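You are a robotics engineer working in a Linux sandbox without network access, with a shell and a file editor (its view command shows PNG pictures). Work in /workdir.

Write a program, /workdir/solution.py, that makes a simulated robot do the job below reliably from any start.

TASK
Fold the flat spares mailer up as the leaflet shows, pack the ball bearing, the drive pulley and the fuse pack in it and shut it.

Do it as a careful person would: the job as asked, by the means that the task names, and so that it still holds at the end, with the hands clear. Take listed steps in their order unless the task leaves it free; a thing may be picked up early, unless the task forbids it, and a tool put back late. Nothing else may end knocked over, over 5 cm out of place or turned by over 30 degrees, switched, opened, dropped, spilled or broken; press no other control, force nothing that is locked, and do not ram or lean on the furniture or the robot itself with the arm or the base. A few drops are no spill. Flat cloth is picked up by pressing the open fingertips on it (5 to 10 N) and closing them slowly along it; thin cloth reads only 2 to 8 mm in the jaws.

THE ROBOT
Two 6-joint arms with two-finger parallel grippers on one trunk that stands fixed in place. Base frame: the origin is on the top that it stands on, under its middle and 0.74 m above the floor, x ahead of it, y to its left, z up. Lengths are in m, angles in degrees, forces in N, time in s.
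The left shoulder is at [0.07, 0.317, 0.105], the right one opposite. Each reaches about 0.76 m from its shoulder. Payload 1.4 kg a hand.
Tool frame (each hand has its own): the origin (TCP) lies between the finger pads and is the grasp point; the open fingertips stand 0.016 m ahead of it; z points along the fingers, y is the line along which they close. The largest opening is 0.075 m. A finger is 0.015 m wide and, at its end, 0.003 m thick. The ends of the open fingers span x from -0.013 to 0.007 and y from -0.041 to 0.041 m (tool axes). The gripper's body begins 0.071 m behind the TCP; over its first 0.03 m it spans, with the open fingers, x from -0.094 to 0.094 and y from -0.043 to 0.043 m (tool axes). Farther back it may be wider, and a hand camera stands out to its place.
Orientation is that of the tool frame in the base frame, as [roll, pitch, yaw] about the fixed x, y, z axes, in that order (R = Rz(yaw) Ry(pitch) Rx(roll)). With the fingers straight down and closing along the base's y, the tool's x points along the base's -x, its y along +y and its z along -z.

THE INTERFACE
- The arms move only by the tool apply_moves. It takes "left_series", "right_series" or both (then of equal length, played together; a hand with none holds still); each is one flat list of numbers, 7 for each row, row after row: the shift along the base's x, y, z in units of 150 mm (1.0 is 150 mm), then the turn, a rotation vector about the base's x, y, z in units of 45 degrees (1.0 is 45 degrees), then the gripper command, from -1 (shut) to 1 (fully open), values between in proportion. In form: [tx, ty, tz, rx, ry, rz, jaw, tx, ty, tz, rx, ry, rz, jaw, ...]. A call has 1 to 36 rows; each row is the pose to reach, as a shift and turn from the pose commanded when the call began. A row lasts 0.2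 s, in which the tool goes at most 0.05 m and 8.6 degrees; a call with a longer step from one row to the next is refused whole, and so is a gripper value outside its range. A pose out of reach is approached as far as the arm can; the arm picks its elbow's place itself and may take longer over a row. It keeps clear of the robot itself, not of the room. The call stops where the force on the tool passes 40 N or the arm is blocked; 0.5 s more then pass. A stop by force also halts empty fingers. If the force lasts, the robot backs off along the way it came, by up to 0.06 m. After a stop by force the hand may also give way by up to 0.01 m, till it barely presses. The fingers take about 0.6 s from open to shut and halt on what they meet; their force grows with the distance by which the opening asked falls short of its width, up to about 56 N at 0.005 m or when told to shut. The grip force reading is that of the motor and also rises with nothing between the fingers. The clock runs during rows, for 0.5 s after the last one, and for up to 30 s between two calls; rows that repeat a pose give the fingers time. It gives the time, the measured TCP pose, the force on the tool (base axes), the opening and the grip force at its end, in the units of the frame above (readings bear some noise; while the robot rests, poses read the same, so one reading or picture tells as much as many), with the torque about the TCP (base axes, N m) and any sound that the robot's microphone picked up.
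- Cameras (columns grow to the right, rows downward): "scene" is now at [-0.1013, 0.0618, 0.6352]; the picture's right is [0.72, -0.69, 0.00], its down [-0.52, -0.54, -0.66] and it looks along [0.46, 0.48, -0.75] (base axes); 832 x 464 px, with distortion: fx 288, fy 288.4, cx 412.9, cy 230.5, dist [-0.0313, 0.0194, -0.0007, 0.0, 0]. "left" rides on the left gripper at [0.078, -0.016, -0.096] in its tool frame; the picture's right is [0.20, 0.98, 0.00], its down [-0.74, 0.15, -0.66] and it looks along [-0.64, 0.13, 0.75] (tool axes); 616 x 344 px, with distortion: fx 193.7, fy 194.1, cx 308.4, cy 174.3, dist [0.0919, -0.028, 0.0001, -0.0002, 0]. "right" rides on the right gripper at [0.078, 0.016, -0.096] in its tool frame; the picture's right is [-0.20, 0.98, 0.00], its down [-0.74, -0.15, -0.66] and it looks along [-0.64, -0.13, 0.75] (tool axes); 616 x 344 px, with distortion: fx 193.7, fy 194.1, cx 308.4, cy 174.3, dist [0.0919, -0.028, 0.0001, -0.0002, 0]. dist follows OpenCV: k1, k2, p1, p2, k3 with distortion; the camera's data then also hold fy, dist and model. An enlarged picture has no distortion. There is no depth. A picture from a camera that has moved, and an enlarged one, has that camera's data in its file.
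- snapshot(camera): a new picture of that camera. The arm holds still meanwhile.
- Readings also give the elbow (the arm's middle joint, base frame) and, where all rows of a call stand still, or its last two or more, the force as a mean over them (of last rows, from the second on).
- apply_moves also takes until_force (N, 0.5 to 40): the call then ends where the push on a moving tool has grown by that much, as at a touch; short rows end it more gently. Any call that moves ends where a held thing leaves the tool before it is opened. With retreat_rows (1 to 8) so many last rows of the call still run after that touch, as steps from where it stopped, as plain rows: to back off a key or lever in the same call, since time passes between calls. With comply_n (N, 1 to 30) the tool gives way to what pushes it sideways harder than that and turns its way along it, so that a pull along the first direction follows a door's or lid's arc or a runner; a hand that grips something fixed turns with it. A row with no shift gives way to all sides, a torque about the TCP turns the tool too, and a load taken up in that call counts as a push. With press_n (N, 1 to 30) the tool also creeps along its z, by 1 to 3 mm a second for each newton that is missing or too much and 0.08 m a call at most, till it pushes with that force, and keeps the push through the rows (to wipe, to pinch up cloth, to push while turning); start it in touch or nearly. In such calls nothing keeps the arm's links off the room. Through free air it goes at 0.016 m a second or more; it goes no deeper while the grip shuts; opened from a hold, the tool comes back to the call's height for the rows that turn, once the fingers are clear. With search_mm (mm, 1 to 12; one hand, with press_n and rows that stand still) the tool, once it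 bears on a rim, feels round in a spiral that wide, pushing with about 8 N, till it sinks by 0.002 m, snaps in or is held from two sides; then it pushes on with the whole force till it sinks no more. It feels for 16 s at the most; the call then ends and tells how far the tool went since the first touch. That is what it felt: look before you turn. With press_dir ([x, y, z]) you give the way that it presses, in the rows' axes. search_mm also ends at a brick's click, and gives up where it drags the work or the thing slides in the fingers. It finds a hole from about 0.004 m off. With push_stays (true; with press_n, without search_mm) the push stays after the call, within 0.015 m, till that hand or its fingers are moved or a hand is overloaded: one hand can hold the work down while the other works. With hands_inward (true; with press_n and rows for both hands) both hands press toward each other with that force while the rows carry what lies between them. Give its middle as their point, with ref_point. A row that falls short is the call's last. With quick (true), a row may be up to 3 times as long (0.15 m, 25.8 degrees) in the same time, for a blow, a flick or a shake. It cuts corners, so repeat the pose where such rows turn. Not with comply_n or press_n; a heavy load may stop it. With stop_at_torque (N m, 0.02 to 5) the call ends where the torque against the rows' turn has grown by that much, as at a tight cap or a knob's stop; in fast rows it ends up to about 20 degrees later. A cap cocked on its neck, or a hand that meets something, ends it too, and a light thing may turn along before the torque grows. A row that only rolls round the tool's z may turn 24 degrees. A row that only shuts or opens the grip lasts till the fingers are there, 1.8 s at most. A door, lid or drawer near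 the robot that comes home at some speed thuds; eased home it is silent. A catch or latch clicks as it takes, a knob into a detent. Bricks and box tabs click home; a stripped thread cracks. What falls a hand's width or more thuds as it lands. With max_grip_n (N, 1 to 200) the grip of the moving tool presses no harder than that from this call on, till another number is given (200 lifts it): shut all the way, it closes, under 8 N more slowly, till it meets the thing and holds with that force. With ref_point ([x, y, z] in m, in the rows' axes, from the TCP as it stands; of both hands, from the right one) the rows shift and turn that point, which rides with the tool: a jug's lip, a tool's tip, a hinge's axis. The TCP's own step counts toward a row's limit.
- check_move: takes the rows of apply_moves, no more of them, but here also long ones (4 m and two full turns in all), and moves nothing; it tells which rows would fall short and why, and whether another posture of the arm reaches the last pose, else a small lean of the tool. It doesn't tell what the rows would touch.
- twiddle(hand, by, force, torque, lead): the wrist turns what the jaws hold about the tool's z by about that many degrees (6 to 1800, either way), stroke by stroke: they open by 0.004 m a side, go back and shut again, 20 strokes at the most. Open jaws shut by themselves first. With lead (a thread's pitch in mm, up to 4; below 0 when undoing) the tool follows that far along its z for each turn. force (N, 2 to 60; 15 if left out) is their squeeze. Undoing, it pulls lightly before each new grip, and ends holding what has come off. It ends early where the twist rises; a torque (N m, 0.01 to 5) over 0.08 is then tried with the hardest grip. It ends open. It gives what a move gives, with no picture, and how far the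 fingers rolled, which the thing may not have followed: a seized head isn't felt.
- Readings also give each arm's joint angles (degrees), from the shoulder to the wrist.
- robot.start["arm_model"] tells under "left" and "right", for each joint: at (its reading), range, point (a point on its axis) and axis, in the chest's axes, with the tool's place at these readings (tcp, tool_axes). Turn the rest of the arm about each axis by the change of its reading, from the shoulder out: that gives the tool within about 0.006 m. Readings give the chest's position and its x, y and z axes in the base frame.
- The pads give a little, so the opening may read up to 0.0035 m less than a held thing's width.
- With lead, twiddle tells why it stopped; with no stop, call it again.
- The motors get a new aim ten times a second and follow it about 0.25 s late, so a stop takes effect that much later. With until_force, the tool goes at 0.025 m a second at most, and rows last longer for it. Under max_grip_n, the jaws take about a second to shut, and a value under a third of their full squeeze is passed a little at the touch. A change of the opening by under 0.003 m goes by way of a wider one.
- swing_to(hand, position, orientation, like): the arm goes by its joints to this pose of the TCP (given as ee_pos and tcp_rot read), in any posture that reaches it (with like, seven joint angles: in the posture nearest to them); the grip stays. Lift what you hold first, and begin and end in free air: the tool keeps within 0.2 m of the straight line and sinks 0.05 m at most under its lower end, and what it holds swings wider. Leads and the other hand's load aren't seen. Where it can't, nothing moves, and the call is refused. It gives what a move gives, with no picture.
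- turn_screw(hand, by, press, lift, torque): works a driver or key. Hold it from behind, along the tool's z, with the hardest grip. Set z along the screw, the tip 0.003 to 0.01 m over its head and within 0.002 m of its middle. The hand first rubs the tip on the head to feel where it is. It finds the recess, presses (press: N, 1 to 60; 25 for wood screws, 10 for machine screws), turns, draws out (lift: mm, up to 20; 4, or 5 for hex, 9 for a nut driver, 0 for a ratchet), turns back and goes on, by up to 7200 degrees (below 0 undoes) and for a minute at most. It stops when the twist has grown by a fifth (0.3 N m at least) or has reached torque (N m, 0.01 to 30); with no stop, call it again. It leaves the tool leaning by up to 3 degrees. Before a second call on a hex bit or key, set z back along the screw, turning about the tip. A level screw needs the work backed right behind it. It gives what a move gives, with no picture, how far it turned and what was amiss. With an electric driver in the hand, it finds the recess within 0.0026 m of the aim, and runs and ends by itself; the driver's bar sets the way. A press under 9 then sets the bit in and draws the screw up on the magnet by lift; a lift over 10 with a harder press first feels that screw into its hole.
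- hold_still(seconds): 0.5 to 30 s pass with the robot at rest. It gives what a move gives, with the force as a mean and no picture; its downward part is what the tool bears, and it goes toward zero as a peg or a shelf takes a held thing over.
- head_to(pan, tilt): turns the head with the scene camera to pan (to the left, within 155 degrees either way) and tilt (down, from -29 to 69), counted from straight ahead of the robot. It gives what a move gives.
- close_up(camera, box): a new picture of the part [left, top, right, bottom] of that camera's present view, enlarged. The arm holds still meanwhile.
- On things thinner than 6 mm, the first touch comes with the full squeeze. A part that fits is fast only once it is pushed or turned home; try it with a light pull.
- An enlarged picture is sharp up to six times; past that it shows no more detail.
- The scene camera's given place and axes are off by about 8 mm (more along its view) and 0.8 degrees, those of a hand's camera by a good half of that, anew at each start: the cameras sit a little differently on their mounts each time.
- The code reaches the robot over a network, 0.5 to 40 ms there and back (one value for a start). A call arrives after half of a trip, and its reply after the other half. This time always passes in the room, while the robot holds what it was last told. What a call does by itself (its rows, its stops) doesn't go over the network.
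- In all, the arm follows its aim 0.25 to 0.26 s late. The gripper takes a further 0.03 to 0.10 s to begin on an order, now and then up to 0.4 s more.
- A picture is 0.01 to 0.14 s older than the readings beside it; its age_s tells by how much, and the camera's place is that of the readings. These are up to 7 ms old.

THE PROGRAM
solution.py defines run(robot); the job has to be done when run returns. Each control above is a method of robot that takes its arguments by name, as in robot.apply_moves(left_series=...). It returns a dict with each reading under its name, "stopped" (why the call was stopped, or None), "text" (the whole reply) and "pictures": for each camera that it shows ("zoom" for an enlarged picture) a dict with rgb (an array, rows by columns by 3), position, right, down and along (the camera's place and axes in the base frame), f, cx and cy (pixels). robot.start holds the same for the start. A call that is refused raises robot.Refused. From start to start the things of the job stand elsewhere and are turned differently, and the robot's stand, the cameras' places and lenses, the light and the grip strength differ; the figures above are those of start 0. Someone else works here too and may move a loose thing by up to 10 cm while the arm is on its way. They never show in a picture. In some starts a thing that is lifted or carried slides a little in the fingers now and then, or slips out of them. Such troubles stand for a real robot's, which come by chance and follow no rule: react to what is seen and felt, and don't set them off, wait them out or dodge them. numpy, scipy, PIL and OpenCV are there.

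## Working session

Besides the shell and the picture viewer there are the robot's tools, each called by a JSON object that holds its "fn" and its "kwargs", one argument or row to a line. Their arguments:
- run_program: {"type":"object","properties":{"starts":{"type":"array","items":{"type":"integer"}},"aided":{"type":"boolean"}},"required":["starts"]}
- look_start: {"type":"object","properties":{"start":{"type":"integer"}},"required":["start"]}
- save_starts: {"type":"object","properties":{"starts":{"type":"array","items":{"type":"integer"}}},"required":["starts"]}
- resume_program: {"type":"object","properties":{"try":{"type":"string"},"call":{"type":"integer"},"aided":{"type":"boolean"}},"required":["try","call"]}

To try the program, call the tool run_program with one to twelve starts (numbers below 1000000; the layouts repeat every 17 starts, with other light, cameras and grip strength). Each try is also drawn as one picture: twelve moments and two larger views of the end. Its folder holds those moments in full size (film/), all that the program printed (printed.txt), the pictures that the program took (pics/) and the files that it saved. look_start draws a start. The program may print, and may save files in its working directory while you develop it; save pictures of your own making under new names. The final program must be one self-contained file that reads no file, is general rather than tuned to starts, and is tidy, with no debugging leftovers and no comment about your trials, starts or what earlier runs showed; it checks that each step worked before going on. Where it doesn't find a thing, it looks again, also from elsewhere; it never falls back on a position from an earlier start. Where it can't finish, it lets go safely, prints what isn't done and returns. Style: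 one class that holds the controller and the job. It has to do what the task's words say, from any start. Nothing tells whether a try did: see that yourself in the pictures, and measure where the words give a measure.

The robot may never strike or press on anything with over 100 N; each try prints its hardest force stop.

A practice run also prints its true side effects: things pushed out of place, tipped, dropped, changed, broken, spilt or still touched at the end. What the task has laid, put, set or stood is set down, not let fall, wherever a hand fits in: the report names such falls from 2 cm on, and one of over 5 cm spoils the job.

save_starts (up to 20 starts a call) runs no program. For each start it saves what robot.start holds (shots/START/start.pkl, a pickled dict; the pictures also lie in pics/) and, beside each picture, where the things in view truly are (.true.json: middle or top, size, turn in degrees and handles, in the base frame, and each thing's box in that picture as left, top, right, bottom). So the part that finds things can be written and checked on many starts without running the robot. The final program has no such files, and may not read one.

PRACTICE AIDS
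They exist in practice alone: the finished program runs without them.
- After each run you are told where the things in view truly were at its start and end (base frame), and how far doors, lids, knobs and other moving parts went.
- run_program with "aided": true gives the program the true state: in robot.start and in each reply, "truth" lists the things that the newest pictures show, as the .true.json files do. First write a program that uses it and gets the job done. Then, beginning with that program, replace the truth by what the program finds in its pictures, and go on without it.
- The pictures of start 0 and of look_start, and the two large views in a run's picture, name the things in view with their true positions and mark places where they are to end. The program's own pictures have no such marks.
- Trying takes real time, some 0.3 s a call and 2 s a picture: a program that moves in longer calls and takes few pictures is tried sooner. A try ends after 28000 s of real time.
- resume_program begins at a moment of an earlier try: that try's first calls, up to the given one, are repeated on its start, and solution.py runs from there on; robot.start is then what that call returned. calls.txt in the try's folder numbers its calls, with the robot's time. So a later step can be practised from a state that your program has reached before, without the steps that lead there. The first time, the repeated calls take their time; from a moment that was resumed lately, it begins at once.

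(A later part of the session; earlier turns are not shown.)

```bash
cd /workdir; cat src/b_ctrl.py src/c_blank.py
```

```text
class MailerJob:
    """The robot's controller and the job."""

    def __init__(self, robot):
        self.robot = robot
        self.reading = robot.start
        self.errors = {hand: np.zeros(len(ERROR_SPREAD)) for hand in HANDS}
        self.sightings = {hand: [] for hand in HANDS}
        self.fingertips = {hand: [] for hand in HANDS}
        self.lag = {hand: JOINT_LAG.copy() for hand in HANDS}
        self.trim = {hand: np.zeros((2, 6)) for hand in HANDS}
        self.jaw = {hand: OPEN for hand in HANDS}
        self.point = {hand: np.zeros(3) for hand in HANDS}
        self.command, self.aim, self.way, self.force, self.mount = {}, {}, {}, {}, {}
        self.adopt_reading()
        self.head_error = np.zeros(6)
        self.overview = None
        self.carrying = None
        self.clicks = 0
        self.place = self.spot = None
        self.parts = {}
        self.bare = self.inland = self.clear = None
        self.angles = dict.fromkeys(CREASES, 0.0)

    # ------------------------------------------------------------ arms

    def call(self, control, **arguments):
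        reply = getattr(self.robot, control)(**arguments)
        if 'left_ee_pos' in reply:
            self.reading = reply
        self.clicks += sum(line.count('click') for line in reply['text'].splitlines() if 'heard' in line)
        return reply

    def read_pose(self, hand):
        """Fingertip pose as the motors tell it."""
        axes = Rotation.from_euler('xyz', self.reading[hand + '_tcp_rot'], degrees=True).as_matrix()
        return frame(1e3 * vec(*self.reading[hand + '_ee_pos']) + axes @ TCP_TO_TIP, axes)

    def joints(self, hand):
        return inverse(hand, self.read_pose(hand))

    def opening(self, hand):
        return 1e3 * self.reading[hand + '_opening']

    def play(self, hand):
        return np.tanh(5 * (self.command[hand] - self.joints(hand)))

    def adopt_reading(self):
        """Takes the arms' present posture as their command, as the robot does at a stop."""
        for hand in HANDS:
            self.command[hand] = self.aim[hand] = self.joints(hand)
            self.way[hand], self.force[hand] = np.zeros(6), np.zeros(3)
        self.adrift = set(HANDS)

    def tip(self, hand):
        """Where the hand's working point is."""
        q = self.joints(hand) - LINK_FLEX * self.bend(hand)
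        return apply(arm_pose(hand, q, self.errors[hand], self.play(hand)), self.point[hand])

    def bend(self, hand):
        return deflection(hand, self.aim[hand], self.force[hand], self.point[hand])

    def target(self, hand):
        """Pose that the hand's working point is meant to have."""
        return arm_pose(hand, self.aim[hand], self.errors[hand]) @ frame(self.point[hand])

    def solve(self, hand, position, axes, point=(0, 0, 0)):
        """Joint readings at which a point of the tool truly has this pose."""
        errors = self.errors[hand]
        q = inverse(hand, np.linalg.inv(base_shift(hand, errors)) @ frame(position - axes @ point, axes))
        return q - errors[:6] - sag(hand, q - errors[:6])

    def room(self, hand, legs):
        """How near to a joint's end these legs take the arm."""
        return min(joint_margin(self.solve(hand, leg['to'], leg['axes'], leg.get('point', (0, 0, 0)))) for leg in legs)

    def leg(self, hand, to=None, axes=None, jaw=None, force=None, point=None, speed=60, swing=False, rows=1):
        """One leg of a path: the rows it needs, and its joints, jaw and force at a share of the way.

        `point` is the tool point that goes to `to` and pushes with `force`; it stays in use afterwards.
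        A swing goes by the joints, without dipping, and eases in and out; other legs are straight.
        """
        if point is not None:
            self.point[hand] = vec(*point)
        start, q0, jaw0, force0 = self.target(hand), self.aim[hand], self.jaw[hand], self.force[hand]
        to = start[:3, 3] if to is None else to
        axes = start[:3, :3] if axes is None else axes
        jaw = jaw0 if jaw is None else jaw
        force = force0 if force is None else vec(*force)
        shift, turn = to - start[:3, 3], rotvec(axes @ start[:3, :3].T)
        q1 = self.solve(hand, to, axes, self.point[hand])
        if joint_margin(q1) < min(-5, joint_margin(q0)) or q1[2] < 10:
            raise Failed(f'the {hand} hand cannot reach {np.round(to)}')
        need = [rows, abs(jaw - jaw0) / 25, norm((force - force0) * (1, 1, 0.4)) / 2.5]
        if swing:
            need += [1 + norm(shift) / 30, 1 + norm(turn) / 5.3, 1 + abs(q1 - q0).max() / 6]
        else:
            need += [norm(shift) / (0.2 * speed), norm(turn) / 6]

        def at(share):
            if swing:
                eased = share ** 2 * (3 - 2 * share)
                pose = arm_pose(hand, q0 + (q1 - q0) * eased, self.errors[hand]) @ frame(self.point[hand])
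                dip = max(0, start[2, 3] + eased * shift[2] - pose[2, 3])
                for rise in np.linspace(dip, 0, 9):
                    q = self.solve(hand, pose[:3, 3] + (0, 0, rise), pose[:3, :3], self.point[hand])
                    if joint_margin(q) > 0:
                        break
            else:
                q = self.solve(hand, start[:3, 3] + share * shift, rot(*share * turn) @ start[:3, :3],
                               self.point[hand])
            return q, jaw0 + share * (jaw - jaw0), force0 + share * (force - force0)

        return int(np.ceil(max(need))), at

    def lead(self, hand):
        """Joint command that brings the soft, rubbing joints to their aim with the wanted push."""
        way, (below, above) = self.way[hand], self.lag[hand] + self.trim[hand]
        friction = (above + below) / 2 + way * ((above - below) / 2 + JOINT_PLAY)
        return self.aim[hand] + friction + (1 + LINK_FLEX) * self.bend(hand)

    def move(self, **paths):
        """Moves the hands along their paths (a leg, or a list of legs), leg by leg together."""
        paths = {hand: [path] if isinstance(path, dict) else path for hand, path in paths.items()}
        rows = {hand: [] for hand in paths}
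        before = [dict(state) for state in (self.aim, self.jaw, self.force, self.way)]
        for legs in zip_longest(*paths.values(), fillvalue={}):
            try:
                plans = {hand: self.leg(hand, **leg) for hand, leg in zip(paths, legs)}
            except Failed:
                self.aim, self.jaw, self.force, self.way = before
                raise
            count = max(need for need, _ in plans.values())
            for hand, (_, at) in plans.items():
                for i in range(count):
                    q, self.jaw[hand], self.force[hand] = at((i + 1) / count)
                    self.way[hand] = (self.way[hand] + (q - self.aim[hand]) / 0.12).clip(-1, 1)
                    self.trim[hand] *= np.exp(-abs(q - self.aim[hand]).max() / 12)
                    self.aim[hand] = q
                    rows[hand].append((self.lead(hand), self.jaw[hand]))
        self.send(rows)

    def go(self, hand, *path, **leg):
        self.move(**{hand: list(path) or leg})

    def ease(self, hand, *path):
        """Goes leg by leg, letting the soft joints and the card catch up after each."""
        for leg in path:
            self.go(hand, leg)

    def series(self, hand, rows):
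        """Rows of joint commands and jaw openings, as the robot takes them."""
        origin, numbers = tcp_pose(hand, self.command[hand]), []
        for q, jaw in rows:
            pose = tcp_pose(hand, q)
            numbers += [*(pose - origin)[:3, 3] / 150, *rotvec(pose[:3, :3] @ origin[:3, :3].T) / 45,
                        np.clip(2 * jaw / OPEN - 1, -1, 1)]
        return [float(number) for number in numbers]

    def passable(self, hand, *legs):
        """Whether the arm can swing through these poses and keep well clear of the robot itself."""
        stops = [self.command[hand]] + [self.solve(hand, leg['to'] - 14 * unit(leg['to'] * (1, 1, 0)), leg['axes'])
                                        for leg in legs]
        rows = [(q, self.jaw[hand]) for a, b in zip(stops, stops[1:]) for q in np.linspace(a, b, 36 // len(legs))[1:]]
        return 'would meet' not in self.call('check_move', **{hand + '_series': self.series(hand, rows)})['text']

    def send(self, rows):
        """Plays rows of joint commands and jaw openings, splitting those that are too long."""
        fine, last = [], {hand: self.command[hand] for hand in rows}
        for row in zip(*rows.values()):
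            steps = [between(tcp_pose(hand, last[hand]), tcp_pose(hand, q)) for hand, (q, _) in zip(rows, row)]
            parts = 1 + int(max(max(norm(step[:3]) / 48, norm(step[3:]) / 8.3) for step in steps))
            fine += [{hand: (last[hand] + (q - last[hand]) * (i + 1) / parts, jaw)
                      for hand, (q, jaw) in zip(rows, row)} for i in range(parts)]
            last = {hand: q for hand, (q, _) in zip(rows, row)}
        while fine:
            batch = fine[:36]
            reply = self.call('apply_moves', **{hand + '_series': self.series(hand, [row[hand] for row in batch])
                                                for hand in batch[0]})
            self.command.update({hand: q for hand, (q, _) in batch[-1].items()})
            gave_way = re.search(r'row (\d+).*held thing left', reply['stopped'] or '')
            if gave_way and not self.carrying:
                # Card that yields between the fingers ends a call too: take up the rows again.
                standing = {hand: (self.command[hand], self.jaw[hand]) for hand in HANDS}
                self.command, self.adrift = {hand: self.joints(hand) for hand in HANDS}, set(HANDS)
                return self.send({hand: [row.get(hand, standing[hand]) for row in fine[int(gave_way[1]) - 1:]]
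                                  for hand in HANDS})
            if reply['stopped'] or 'out of reach' in reply['text']:
                self.adopt_reading()
                raise Failed(reply['stopped'] or 'a hand fell short of its path')
            fine = fine[36:]

    def settle(self, *hands, within=0.8):
        """Trims hands in free air onto their aim, learning how far each joint lags."""
        for _ in range(3):
            rows = {}
            for hand in hands:
                q = self.joints(hand)
                miss = self.aim[hand] + JOINT_PLAY * self.way[hand] - q
                for joint in np.nonzero(abs(self.way[hand]) == 1)[0]:
                    side = int(self.way[hand][joint] > 0)
                    self.lag[hand][side, joint] += 0.15 * np.clip(miss[joint], -0.5, 0.5)
                    self.trim[hand][side, joint] += 0.85 * np.clip(miss[joint], -0.5, 0.5)
                if norm(self.tip(hand) - self.target(hand)[:3, 3]) > within:
                    self.way[hand] = np.where(abs(miss) > 0.1, np.sign(miss), self.way[hand])
                    rows[hand] = [(self.lead(hand), self.jaw[hand])] * 2
            if not rows:
                return
            self.send(rows)

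    def lift(self, hand, height):
        """Legs that end a hand's push and raise it to this height at least."""
        x, y, z = self.target(hand)[:3, 3]
        return [dict(force=(0, 0, 0)), dict(to=vec(x, y, max(z, height)), speed=120)]

    def home(self, hand):
        return dict(to=REST_SPOT[hand], axes=pointing(), swing=True)

    def swing_round(self, hand, **leg):
        """Swings to a pose, by way of the resting spot if the direct way would meet the robot itself."""
        self.go(hand, *[] if self.passable(hand, leg) else [self.home(hand)], dict(leg, swing=True))

    def resting(self, hand):
        return norm(self.target(hand)[:3, 3] - REST_SPOT[hand]) < 1

    def rest(self, *hands):
        """Lifts the hands and takes them out of the head camera's way."""
        for hand in sorted(hands or HANDS, key=lambda hand: -self.target(hand)[2, 3]):
            if not self.resting(hand):
                self.go(hand, *self.lift(hand, 70), dict(self.home(hand), point=(0, 0, 0)))
            if hand in self.adrift:
                self.anchor(hand)

    def let_go(self):
        """Puts down what is carried, ends all pushes and grips, and takes the hands away as far as it can."""
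        spare = suppress(Failed, self.robot.Refused)
        hand, self.carrying = self.carrying, None
        if hand and 25 < self.opening(hand) < 60:
            with spare:
                self.go(hand, to=vec(*self.tip(hand)[:2], 7), speed=30)
        for hand in HANDS:
            with spare:
                self.go(hand, dict(force=(0, 0, 0)), dict(jaw=min(OPEN, self.opening(hand) + 20), rows=3))
        for hand in HANDS:
            pose = self.target(hand)
            back = dict(to=apply(pose, (0, 0, -55)), axes=pose[:3, :3], point=self.point[hand])
            if not self.resting(hand) and self.room(hand, [back]) > 0:
                with spare:
                    self.go(hand, back)
        for hand in 2 * sorted(HANDS, key=lambda hand: -self.target(hand)[2, 3]):
            with spare:
                self.rest(hand)

    def anchor(self, hand):
        """Rows count from the robot's own command; an absolute move makes that known again."""
        tcp = forward(hand, self.command[hand]) @ frame(-TCP_TO_TIP)
        self.call('swing_to', hand=hand, position=(tcp[:3, 3] / 1e3).tolist(),
                  orientation=Rotation.from_matrix(tcp[:3, :3]).as_euler('xyz', degrees=True).tolist())
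        self.adrift.discard(hand)

    # ------------------------------------------------------------ cameras

    def look(self, camera, box=None):
        """A new picture, with the camera's pose as well as it is known."""
        if box is None:
            picture = self.call('snapshot', camera=camera)['pictures'][camera]
        else:
            picture = self.call('close_up', camera=camera, box=[int(edge) for edge in box])['pictures']['zoom']
        axes = Rotation.from_matrix(np.array([picture[key] for key in ('right', 'down', 'along')]).T)
        told = frame(1e3 * vec(*picture['position']), axes.as_matrix())
        if camera == 'scene':
            pose = told @ nudge(self.head_error)
        else:
            self.mount[camera] = np.linalg.inv(self.read_pose(camera)) @ told
            pose = self.camera_pose(camera, self.joints(camera), self.play(camera), self.errors[camera])
        return dict(rgb=np.asarray(picture['rgb'], np.float32), told=told, pose=pose,
                    focal=vec(picture['f'], picture.get('fy', picture['f'])),
                    centre=vec(picture['cx'], picture['cy']), dist=picture.get('dist', (0, 0)))

    def camera_pose(self, hand, q, play, errors):
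        return arm_pose(hand, q, errors, play) @ self.mount[hand] @ nudge(errors[12:18])

    def turn_head(self, pan, tilt):
        self.call('head_to', pan=pan, tilt=tilt)
        self.overview = self.look('scene')

    def look_at(self, points):
        """An enlarged picture of these points from the head."""
        pixels = project(self.overview, points)
        size = vec(*self.overview['rgb'].shape[1::-1])
        half = size / 2 * np.clip(((np.ptp(pixels, axis=0) + 24) / size).max(), 1 / 6, 0.99)
        middle = np.clip((pixels.min(0) + pixels.max(0)) / 2, half, size - 1 - half)
        return self.look('scene', [*(middle - half), *(middle + half)])

    def locate_blank(self):
        """Finds the flat blank from the head, and the head camera's error with it."""
        self.overview = self.look('scene')
        rough = search_blank(self.overview)
        view = self.look_at(apply(flat_frame(rough), OUTLINE))
        x, _, matches = fit_outline(
            view, lambda x: np.linalg.inv(flat_frame(rough + x[6:])) @ view['told'] @ nudge(x),
            vec(6, 6, 10, 0.6, 0.6, 0.6, 30, 30, 6), (24, 16, 10, 6, 4, 3))
        if matches < 100:
            return False
        self.head_error, self.place = x[:6], rough + x[6:]
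        self.overview['pose'] = self.overview['told'] @ nudge(self.head_error)
        return True

    def sight_blank(self, hand):
        """Measures the hand camera's pose on the flat blank and refits the arm's errors."""
        view = self.look(hand)
        if self.opening(hand) > 70:
            self.fingertips[hand] += [({**view, 'rgb': None}, *tip)
                                      for tip in find_fingertips(view, self.mount[hand], self.opening(hand))]
        guess = np.linalg.inv(flat_frame(self.place)) @ view['pose']
        fits = [fit_outline(view, lambda x: guess @ nudge(x), vec(20, 20, 20, 6, 6, 6), reaches)
                for reaches in ((36, 24, 16, 10, 6, 4, 3), (10, 6, 4, 3))]
        x, covariance, matches = max(fits, key=lambda fit: fit[2])
        self.note('sight', hand, x, matches)  # DEV
        if matches < 80:
            return False
        weight = np.linalg.cholesky(np.linalg.inv(covariance + np.diag(vec(0.7, 0.7, 0.7, 0.2, 0.2, 0.2) ** 2))).T
        self.sightings[hand].append((self.joints(hand), self.play(hand), view['pose'] @ nudge(x), weight))
        self.fit_arm(hand)
        return True

    def fit_arm(self, hand):
        def misfit(errors):
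            mount = self.mount[hand] @ nudge(errors[12:18])
            return np.concatenate(
                [weight @ between(seen, self.camera_pose(hand, q, play, errors))
                 for q, play, seen, weight in self.sightings[hand]]
                + [project(view, corner, mount) - pixel for view, corner, pixel in self.fingertips[hand]]
                + [errors / ERROR_SPREAD])

        self.errors[hand] = least_squares(misfit, self.errors[hand], loss='soft_l1', f_scale=2,
                                          x_scale=ERROR_SPREAD, max_nfev=12).x

    # ------------------------------------------------------------ the flat blank

    def at(self, x, y, z):
        """A point of the box frame in the base frame."""
        return apply(flat_frame(self.place), (x, y, z))

    def in_box(self, point):
        return apply(np.linalg.inv(flat_frame(self.place)), point)

    def toward(self, x, y, z):
        return rot(z=self.place[2]) @ vec(x, y, z)

    def hold(self, hand, turn=0.0, lean=0.0, toward=90.0, tilt=0.0):
        """Tool axes against the box: headings count from the lid's side round to the other hand's.

        `tilt` then swings the fingers toward the lid.
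        """
        side = SIDE[hand]
        return rot(z=self.place[2]) @ rot(x=tilt) @ rot(z=90) @ pointing(side * turn, lean, side * toward)

    def arms_offset(self):
        """How far the place where the head sees the hands at work lies from where their motors tell."""
        spot = vec(*WORK_SPOT[:2], 20)
        return np.mean([spot - forward(hand, self.solve(hand, spot, pointing(0, 20, 90 * SIDE[hand])))[:3, 3]
                        for hand in HANDS], 0) * (1, 1, 0)

    def drag_blank(self):
        """Slides and turns the blank under the fingertips to the work spot."""
        for _ in range(16):
            if not self.locate_blank():
                raise Failed('the blank is not to be seen')
            middle = apply(flat_frame(self.place), BLANK_MIDDLE)
            shift = apply(flat_frame(self.spot), BLANK_MIDDLE) + self.arms_offset() - middle
            turn = wrap(self.spot[2] - self.place[2])
            self.say('drag', shift, turn)  # DEV
            if norm(shift) < 12 and abs(turn) < 4:
                return
            turn /= np.ceil(abs(turn) / 72 + 1e-6)
            for share in (1, 0.5, 0) if norm(shift) < 90 else (0,):
                tracks = self.drag_tracks(middle, shift, share * turn)
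                if len(tracks) == 2:
                    break
            self.attempt(self.drag_along, tracks)
        raise Failed('the blank would not come to the work spot')

    def drag_tracks(self, middle, shift, turn):
        """For each hand that can follow it, the track of a spot on its side of the blank."""
        on_card = distance_from(~footprint(apply(flat_frame(self.place), OUTLINE)))

        def tracks_round(centre, span):
            tracks = {}
            for hand in HANDS:
                spot = centre + rot(z=-turn / 2) @ vec(0, -span * SIDE[hand], 0)
                track = [middle + share * shift + rot(z=share * turn) @ (spot - middle)
                         for share in np.linspace(0, 1, 7)]
                axes = pointing(20 * SIDE[hand], 15, 75 * SIDE[hand])
                reach = norm((track - ARM_BASE[hand])[:, :2])
                if (on_map(on_card, spot) > 14 and on_map(self.inland, track) > 20 and 140 < reach.min()
                        and reach.max() < 480 and self.room(hand, [dict(to=p, axes=axes) for p in track]) > 8):
                    tracks[hand] = track, axes
            return tracks

        grips = sorted(((self.at(x, y, CARD), span, abs(x)) for x in (-40, 0, 40) for y in range(-55, 200, 15)
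                        for span in (100, 80)), key=lambda grip: abs(grip[0][0] - 270) - 3 * grip[1] + grip[2])
        tracks = max((tracks_round(*grip[:2]) for grip in grips), key=len)
        if not tracks and not turn:
            raise Failed('the blank is out of reach')
        return tracks

    def drag_along(self, tracks):
        self.move(**{hand: dict(to=track[0] + (0, 0, 55), axes=axes, swing=True)
                     for hand, (track, axes) in tracks.items()})
        if not all([self.sight_blank(hand) for hand in tracks]):
            return
        paths = {}
        for hand, (track, _) in tracks.items():
            pulls = [2.8 * unit(b - a) + (0, 0, -5) for a, b in zip(track, track[1:])]
            paths[hand] = [dict(to=track[0] + (0, 0, 12), jaw=0, swing=True), dict(to=track[0], speed=25),
                           dict(force=(0, 0, -5), rows=2), dict(force=pulls[0])]
            paths[hand] += [dict(to=p, force=pull) for p, pull in zip(track[1:], pulls)] + [dict(rows=2)]
        self.move(**paths)
        for _ in range(3):
            behind = {hand: (track[-1] - self.tip(hand)) * (1, 1, 0) for hand, (track, _) in tracks.items()}
            if max(map(norm, behind.values())) < 4:
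                break
            self.move(**{hand: dict(to=self.target(hand)[:3, 3] + gap.clip(-15, 15)) for hand, gap in behind.items()})
        self.move(**{hand: dict(to=self.tip(hand), force=(0, 0, -3)) for hand in tracks})

    def calibrate(self):
        """Learns both arms' errors by looking at the blank from poses like those of the work."""
        self.sightings = {hand: [] for hand in HANDS}
        for x, y, z, *hold in CALIBRATION_POSES:
            self.move(**{hand: dict(to=self.at(SIDE[hand] * x, y, z), axes=self.hold(hand, *hold), jaw=0, swing=True)
                         for hand in HANDS})
            self.settle(*HANDS, within=9)
            for hand in HANDS:
                self.sight_blank(hand)
        if min(len(self.sightings[hand]) for hand in HANDS) < 5:
            raise Failed('the hand cameras do not make out the blank')
        self.rest()
```

```bash
cd /workdir; cat src/c_bench.py; cat dev/hook.py; cat dev/ed.py dev/sum.sh dev/full.py dev/x.py dev/final.py
```

```text
    # ------------------------------------------------------------ the bench and the parts

    def outlooks(self):
        """Gives one camera after another to look over the bench with: the head, past each arm in turn, then the hands."""
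        self.rest()
        for pan in (HEAD_POSE['pan'], 55, -50):
            self.turn_head(pan, HEAD_POSE['tilt'])
            yield 'scene'
        for hand, side in SIDE.items():
            self.go(hand, to=vec(250, 100 * side, 125), axes=pointing(65 * side, 15, 65 * side), swing=True)
            self.turn_head(-50 * side, 48)
            yield 'scene'
            self.rest(hand)
        for hand, side in SIDE.items():
            for turn in (0, 35 * side, -35 * side):
                self.go(hand, to=ARM_BASE[hand] + rot(z=turn) @ (215, 0, 30), axes=pointing(turn), jaw=0, swing=True)
                yield hand
            self.rest(hand)

    def see_part(self, name, view, near, floor=0.0, within=3.5):
        """Takes a part's place from a near or enlarged picture, if that shows it whole."""
        found = find_part(view, name, square_grid(near, 150, 1.0), floor)
        self.note('see', name, *found[:1])  # DEV
        if found and found[0][0] < within:
            self.parts[name] = found[0][1]
            return True
        return False

    def spot_parts(self, camera):
        """Takes a closer look at whatever has the colour of a missing part."""
        view = self.overview if camera == 'scene' else self.look(camera)
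        for name in [name for name in PARTS if name not in self.parts]:
            tried = []
            for _, place in find_part(view, name, square_grid(vec(250, 0), 850, 2.5)):
                if len(tried) < 3 and all(norm((place - other)[:2]) > 50 for other in tried):
                    tried.append(place)
                    closer = self.look_at(apply(flat_frame(place), circle(75, 9))) if camera == 'scene' else view
                    if self.see_part(name, closer, place):
                        break

    def survey(self):
        """Finds the blank and the parts, and maps the bench's edges and what stands on it."""
        plans = []
        for camera in self.outlooks():
            if camera == 'scene':
                if self.place is None:
                    self.locate_blank()
                plan = plan_view(self.overview, MAP_GRID, 0)
                hidden = arm_shadow(self.overview, {hand: self.joints(hand) for hand in HANDS})
                plans.append((plan, (distance_from(plan.sum(-1) == 0) > 12) & ~hidden))
            self.spot_parts(camera)
            if len(plans) == 5 and len(self.parts) == len(PARTS):
                break
        self.rest()
        self.turn_head(**HEAD_POSE)
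        if self.place is None:
            raise Failed('the flat mailer is not to be seen')
        from_blank = distance_from(footprint(apply(flat_frame(self.place), OUTLINE)))
        from_parts = distance_from(footprint(*[apply(flat_frame(place), circle(30, 0)) for place in self.parts.values()]))
        self.bare = bare_bench(plans, abs(from_blank - 32) < 20)
        corners = MAP_GRID[self.bare]
        bench = footprint(corners[ConvexHull(corners).vertices])
        self.inland = distance_from(~bench) - distance_from(bench)
        clutter = np.any([seen for _, seen in plans], 0) & ~self.bare
        clutter &= (self.inland > 12) & (from_blank > 20) & (from_parts > 35)
        self.clear = distance_from(distance_from(~clutter) > 10) - 10

    def seek_part(self, name):
        self.parts.pop(name, None)
        for camera in self.outlooks():
            self.spot_parts(camera)
            if name in self.parts:
                break
        self.rest()
        self.turn_head(**HEAD_POSE)
        if name not in self.parts:
            raise Failed(f'the {name} is not to be seen')

    def grip_room(self, hand, name, spot, axes):
        """How much room a hand has at a part on the bench: to its joints' ends, itself, the mast and other things."""
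        pose = frame((*spot[:2], 4), axes)
        bulk = apply(pose, [(94, 0, -110), (6, 52, -90), (6, -52, -90), (-94, 52, -90), (-94, -52, -90), (-44, 0, -240)])
        fingers = apply(pose, [(x, y, 0) for x in (-20, 6) for y in (-45, 45)])[:, :2]
        return min(3 * self.room(hand, [dict(to=pose[:3, 3] + (0, 0, z), axes=axes) for z in (0, 80)]),
                   norm((bulk - ARM_BASE[hand])[:, :2]).min() - 60,
                   norm(bulk[:, None] - np.linspace(*MAST, 12)).min() - 45,
                   on_map(self.clear, bulk) + 5,
                   *[2 * norm(fingers - place[:2]).min() - 60 for other, place in self.parts.items() if other != name])

    def best_grip(self, name, spot, hands, leans, turns=range(0, 360, 20)):
        """The room, hand, turn and lean of the best grip on a part that lies at this spot."""
        def merit(room, hand, turn, lean):
            outward = spot[:2] - ARM_BASE[hand][:2]
            return (min(room, 40) + min(room, 80) / 10 - lean / 2 - norm(outward) / 30
                    - abs(wrap(turn - heading(outward))) / 20)

        grips = [(self.grip_room(hand, name, spot, pointing(turn, lean, turn)), hand, turn, lean)
                 for hand in hands for turn in turns for lean in leans]
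        for room, hand, turn, lean in sorted(grips, key=lambda grip: -merit(*grip))[:10]:
            way_down = [dict(to=vec(*spot[:2], z), axes=pointing(turn, lean, turn)) for z in (80, 0)]
            if self.passable(hand, self.home(hand), *way_down):
                return room, hand, turn, lean
        return -np.inf, hand, turn, lean

    def pick_up(self, name, floor=0.0):
        """Grips a part, upright if it can, and lifts it a little. Gives the hand and its lean."""
        square, first = name == 'fuse pack', self.parts[name]
        turns = first[2] + vec(0, 180) if square else range(0, 360, 20)
        room, hand, turn, lean = self.best_grip(name, first, HANDS, [0], turns)
        if room < 12:
            room, hand, turn, lean = self.best_grip(name, first, HANDS, (0, 12, 24, 36), turns)
        self.say('pick', name, first, room, hand, turn, lean)  # DEV
        if room < -10:
            raise Failed(f'the {name} is out of reach')

        def above(height):
            x, y, yaw = self.parts[name]
            twist = turn + square * wrap(2 * (yaw - first[2])) / 2
            return dict(to=vec(x, y, floor + height), axes=pointing(twist, lean, twist))

        self.go(hand, **above(80), jaw=OPEN, point=GRIP_POINT, swing=True)
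        for height in (34, 4):
            self.settle(hand, within=2)
            if not self.angles['front'] and height > 4:
                self.sight_blank(hand)
            if not self.see_part(name, self.look(hand), first, floor, within=5):
                del self.parts[name]
                raise Failed(f'the {name} is no longer there')
            if norm((self.parts[name] - first)[:2]) > 40:
                raise Failed(f'the {name} has moved')
            self.go(hand, above(self.target(hand)[2, 3] - floor), above(height))
        self.go(hand, dict(rows=1), dict(jaw=0, rows=7), dict(rows=2))
        self.say('gripped', self.parts[name], self.tip(hand), self.opening(hand))  # DEV
        self.check_grip(hand, name)
        self.carrying = hand
        self.go(hand, above(40))
        return hand, lean

    def check_grip(self, hand, name):
        if abs(self.opening(hand) - PARTS[name]['width']) > 9:
            self.parts.pop(name)
            raise Failed(f'the {name} is not in the fingers')

    def set_down(self, hand, name, spot, axes):
        """Lowers the held part onto a spot, allowing for how it sits in the fingers, and lets go."""
        height = self.target(hand)[2, 3]
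        self.settle(hand, within=2)
        self.check_grip(hand, name)
        tip, slid = self.tip(hand), 0.0
        if self.see_part(name, self.look(hand), tip, tip[2] - 4):
            slid = np.clip((self.parts[name] - tip)[:2] @ axes[:2, 0], -12, 12)
        self.say('slid', slid)  # DEV
        aim = spot - slid * axes[:, 0] * (1, 1, 0)
        self.go(hand, dict(to=vec(*aim[:2], height)), dict(to=aim + (0, 0, 14)),
                dict(to=aim + (0, 0, 3), force=(0, 0, -1), speed=25), dict(rows=2))
        self.carrying = None
        self.parts[name] = vec(*spot[:2], heading(axes[:, 0]))
        self.go(hand, dict(jaw=PARTS[name]['width'] + 9, rows=5), dict(rows=3), *self.lift(hand, 80))

    def park(self, name, hand, lean, from_work):
        """Sets the held part down on bare bench, clear of the work and within easy reach."""
        reach = norm(MAP_GRID - ARM_BASE[hand][:2])
        room = np.min([from_work - 45, self.inland - 50, self.clear - 70, distance_from(~self.bare) - 15, reach - 160,
                       350 - reach, norm(MAP_GRID) - 135, MAP_GRID[..., 0] - 10,
                       *[norm(MAP_GRID - place[:2]) - 85 for other, place in self.parts.items() if other != name]], 0)
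        merit = np.minimum(room, 15) - norm(MAP_GRID - self.parts[name][:2]) / 60
        choices = []
        for _ in range(6):
            spot = MAP_GRID.reshape(-1, 2)[merit.argmax()]
            grip_room, _, turn, _ = self.best_grip(name, spot, [hand], [lean])
            choices.append((merit.max() + min(grip_room, 25), *spot, turn))
            merit[norm(MAP_GRID - spot) < 50] = -np.inf
        _, x, y, turn = max(choices)
        self.say('park', max(choices))  # DEV
        self.swing_round(hand, to=vec(x, y, 45), axes=pointing(turn, lean, turn))
        self.set_down(hand, name, vec(x, y, 0), pointing(turn, lean, turn))

    def put_in(self, name):
        """Sets a part into the tray. A leaning hand doesn't fit in, so it only brings the part nearer."""
        hand, lean = self.pick_up(name)
        if lean:
            return self.park(name, hand, lean, distance_from(footprint(apply(flat_frame(self.place), circle(190, 0)))))
        x, y, turn = PARTS[name]['slot']
        axes = self.hold(hand, turn)
        near = norm((self.parts[name] - self.at(0, 40, 0))[:2]) < 280
        self.go(hand, *self.lift(hand, 80 if near else 40))
        self.swing_round(hand, to=self.at(150 * SIDE[hand], 0, 80), axes=axes)
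        self.go(hand, dict(to=self.at(x, y, 78), swing=True), dict(to=self.at(x, y, 62)))
        self.set_down(hand, name, self.at(x, y, CARD), axes)


import pickle,json,base64,zlib,time,traceback
np.set_printoptions(precision=1,suppress=True,linewidth=200)
W=dict;ONCE=True;L,R_='left','right'
class Dev(MailerJob):
    def __init__(s,robot):
        s.n=0;s.T={};super().__init__(robot)
        if STATE:
            d=pickle.loads(zlib.decompress(base64.b64decode(STATE)));s.__dict__.update(d)
            if s.overview: s.overview['rgb']=np.zeros((464,832,3),np.float32)
        s.tr(robot.start)
    def tr(s,r):
        for t in r.get('truth') or []: s.T[t['name'].replace('flat spares mailer ','')]=t
        N=[t['name'][19:] for t in r.get('truth') or []]
        if 'lid' in N and 'back wall' not in N and 'back wall' in s.T:
            t=s.T['lid'];d=vec(*t['centre'])-t['pivot'];s.T['back wall']['now']=float(np.degrees(np.arctan2(d[2],d@np.cross((0,0,1),t['axis'])))%360-t['now'])
    def call(s,c,**k):
        r=super().call(c,**k);s.n+=1;s.tr(r)
        if c=='apply_moves':
            for l in r['text'].split('\n'):
                if not l.startswith(('clock','left_','right_','chest','head','left joints','right joints','stops so far')): s.out(f'  >>{s.n} '+l[:200])
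        with open('log.jsonl','a') as f: f.write(json.dumps({'n':s.n,'c':c,'r':{k:v for k,v in r.items() if k not in('pictures','text','truth')},'T':s.T,**{k:{h:list(v) for h,v in getattr(s,k).items()} for k in('aim','command','way','force')}})+'\n')
        return r
    def out(s,l):
        if not QUIET: print(l)
        with open('say.txt','a') as f: f.write(l+'\n')
    def note(s,*a):
        with open('say.txt','a') as f: f.write(f'  ({s.n}) '+' '.join(' '.join(f'{x:.1f}' if isinstance(x,float) else str(x) for x in a).split())+'\n')
    def look(s,camera,box=None):
        v=super().look(camera,box)
        cv2.imwrite(f'v{s.n:03d}.png',v['rgb'][...,::-1].astype(np.uint8))
        pickle.dump({**v,'rgb':None,'camera':camera,'state':s.state()},open(f'v{s.n:03d}.pkl','wb'));return v
    def state(s):
        d={k:v for k,v in s.__dict__.items() if k!='robot'};d['reading']={k:v for k,v in s.reading.items() if k not in('pictures','text','truth','arm_model')}
        if s.overview: d['overview']={**s.overview,'rgb':None}
        return d
    NAMES={'front':'front wall','top':'wall top','inner':'inner wall','back':'back wall','flap':'lid flap','left wing':'left lid wing','right wing':'right lid wing'}
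    def tang(s): return {k:s.T[s.NAMES.get(k,k)]['now'] for k in CREASES}
    def traw(s):
        a=s.tang();P=np.array([apply(folding(k,a),(c[1],c[2],1.6)) for k,c in CREASES.items()]);Q=1e3*np.array([s.T[s.NAMES.get(k,k)]['pivot'] for k in CREASES])
        i=[0,1,2,3,4,5,6,7];m=s.T['flat spares mailer']
        return least_squares(lambda x:(apply(flat_frame(x),P[i])-Q[i])[:,:2].ravel(),[m['centre'][0]*1e3,m['centre'][1]*1e3,m['yaw']],loss='cauchy').x
    def tie(s): s.link=flat_frame(s.place)@np.linalg.inv(flat_frame(s.traw()))
    def tplace(s):
        f=s.link@flat_frame(s.traw());return vec(f[0,3],f[1,3],heading(f[:,0]))
    def true(s): s.place=s.tplace();s.angles=s.tang()
    FROM=0;PANEL='base'
    def ease(s,h,*path):
        if not s.T: return super().ease(h,*path)
        o='';name=s.PANEL
        for l in path:
            try: s.go(h,l)
            except Failed: s.say(o);raise
            p=s.box(s.tip(h));F=rot(z=-s.place[2])@s.reading[h+"_force"];a=s.tang();q=apply(np.linalg.inv(flat_frame(s.tplace())@folding(name,a)),s.tip(h))
            o+=f'{q[0]:.0f},{q[1]:.1f},{q[2]:.1f} F{F[0]:.0f},{F[1]:.0f},{F[2]:.0f} '+'/'.join(f'{a[k]:.0f}' for k in (s.WATCH or [name]))+' ;'+str(s.n)+' '
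        s.say(o)
    WATCH=()
    def again(s,w):
        s.say('AGAIN',w);print('again',s.n,w)
        if ONCE: raise Failed('once')
    def compare(s,ev,borne,place,angles,ranges):
        sh=lambda k:''.join(w[0] for w in k.split()) if ' ' in k else k
        if not s.T: return s.out(f'  obs {place} {ev:.0f} {borne:.2f} '+' '.join(f'{sh(k)}{angles[k]:.0f}' for k in ranges))
        t=s.tang();s.out(' '.join((f'  obs{s.n} {place} err{place-s.tplace()} {ev:.0f} {borne:.2f} '+' '.join(f'{sh(k)}={t[k]:.0f}{angles[k]-t[k]:+.0f}' for k in ranges)).split()))
    def observe(s,*r): o=super().observe(*r);s.keep();return o
    def where(s):
        s.out('  parts '+' '.join(f"{k[0]}{apply(np.linalg.inv(flat_frame(s.traw())),1e3*vec(*s.T[k]['centre']))}t{s.T[k]['tilt']}" for k in PARTS if k in s.T))
    def drawmap(s,name='map.png',extra=None):
        im=plan_view(s.overview,MAP_GRID,0)*.7;im[s.bare]+=(0,50,0);im[s.clear<0]+=(120,0,0);im[abs(s.inland-4)<3]=255
        if extra is not None: im[extra]+=(0,0,90)
        im=im.clip(0,255).astype(np.uint8)
        for p in s.parts.values(): cv2.circle(im,tuple(map(int,to_map(p))),7,(255,255,0),1)
        cv2.imwrite(name,im.transpose(1,0,2)[::-1,::-1,::-1])
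    def keep(s):
        with open('states.pkl','ab') as f: pickle.dump(s.state(),f)
    def track(s,h,miss,extra):
        I=lambda v:','.join(f'{x:.0f}' for x in rot(z=-s.place[2])@v)
        o=f'{s.n}: e{I(miss)} F{I(s.force[h])} '+('/'.join(f'{s.tang()[k]:.0f}' for k in s.WATCH) if s.T else '')
        s.out(o) if s.WATCH else s.note(o)
    def box(s,p): return apply(np.linalg.inv(flat_frame(s.place)),p)
    def pic(s,m=150,y0=-150,y1=150,z=60): return s.look_at([s.at(x,y,zz) for x in(-m,m) for y in(y0,y1) for zz in(0,z)])
    def say(s,*a,h=()):
        o=f'[{s.n}] '+' '.join(f'{x:.1f}' if isinstance(x,float) else str(x) for x in a)
        for k in ([h] if isinstance(h,str) else h if s.place is not None else ()): o+=f' {k[0]}:{s.box(s.tip(k))} F{np.round(rot(z=-s.place[2])@s.reading[k+"_force"]).astype(int)} o{s.opening(k):.0f}'
        m=s.T.get('flat spares mailer')
        if m: o+=f' | {m["centre"][0]*1e3:.0f},{m["centre"][1]*1e3:.0f},{m["centre"][2]*1e3:.0f},{m["yaw"]:.0f},{m["tilt"]} '+' '.join(''.join(w[0] for w in k.split())+f'={t["now"]:.0f}' for k,t in sorted(s.T.items()) if 'now' in t and abs(t['now']-getattr(s,'was',{}).get(k,0))>0.7)
        s.was={k:(t['now'] if abs(t['now']-getattr(s,'was',{}).get(k,0))>0.7 else getattr(s,'was',{}).get(k,0)) for k,t in s.T.items() if 'now' in t}
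        s.out(' '.join(o.split()).replace('[ ','[').replace(' ]',']'))
        with open('states.pkl','ab') as f: pickle.dump(s.state(),f)
def run(robot):
    s=Dev(robot)
    try: main(s)
    except Failed as e: s.say('FAILED',str(e)[:150],h=HANDS if s.place is not None else ());print('FAILED',s.n,str(e)[:100])
    s.say('end t=',s.reading['clock'])
import re,sys
def sub(f,a,b,n=1):
    p='/workdir/'+f;s=open(p).read();assert s.count(a)>=1 and (n==0 or s.count(a)==n),(f,a,s.count(a));open(p,'w').write(s.replace(a,b))
def method(f,name,new):
    p='/workdir/'+f;s=open(p).read();m=re.search(r'^( *)def '+name+r'\(.*?(?=^\n*\1(?:def |# ---)|^\n\n\S|\Z)',s,re.S|re.M);assert m,name
    open(p,'w').write(s[:m.start()]+new.strip('\n')+'\n'*bool(new)+s[m.end():])
# sum.sh run [pattern]
for d in /workdir/runs/$1*; do echo "== $(basename $d)"; grep -E "TROUBLE|AGAIN|FAILED|leant|end t|recentre|thud${2:+|$2}" $d/say.txt | sed 's/np.float[36][24]//g;s/array//g;s/ | [-0-9].*//' | cut -c1-${W:-170} | uniq | head -${N:-14}; done


ONCE=False
def main(s):
    s.FROM=FIRST;s.work()
    if s.T: s.where()


def main(s):
    s.FROM=8;s.work()
# builds the final solution.py
import glob,re
s=''.join(open(f).read() for f in sorted(glob.glob('/workdir/src/[a-y]_*.py')))
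s=''.join(l for l in s.splitlines(True) if '# DEV' not in l)
s=re.sub(r'(\S)\n(    # -----)',r'\1\n\n\2',s)
s=s.rstrip('\n')+'\n\n\ndef run(robot):\n    MailerJob(robot).work()\n'
assert not re.search(r'self\.(say|note|again|WATCH|T|tie|compare|drawmap)\b',s)
compile(s,'solution.py','exec');open('/workdir/solution.py','w').write(s);print(len(s.splitlines()),'lines',max(map(len,s.splitlines())))
```

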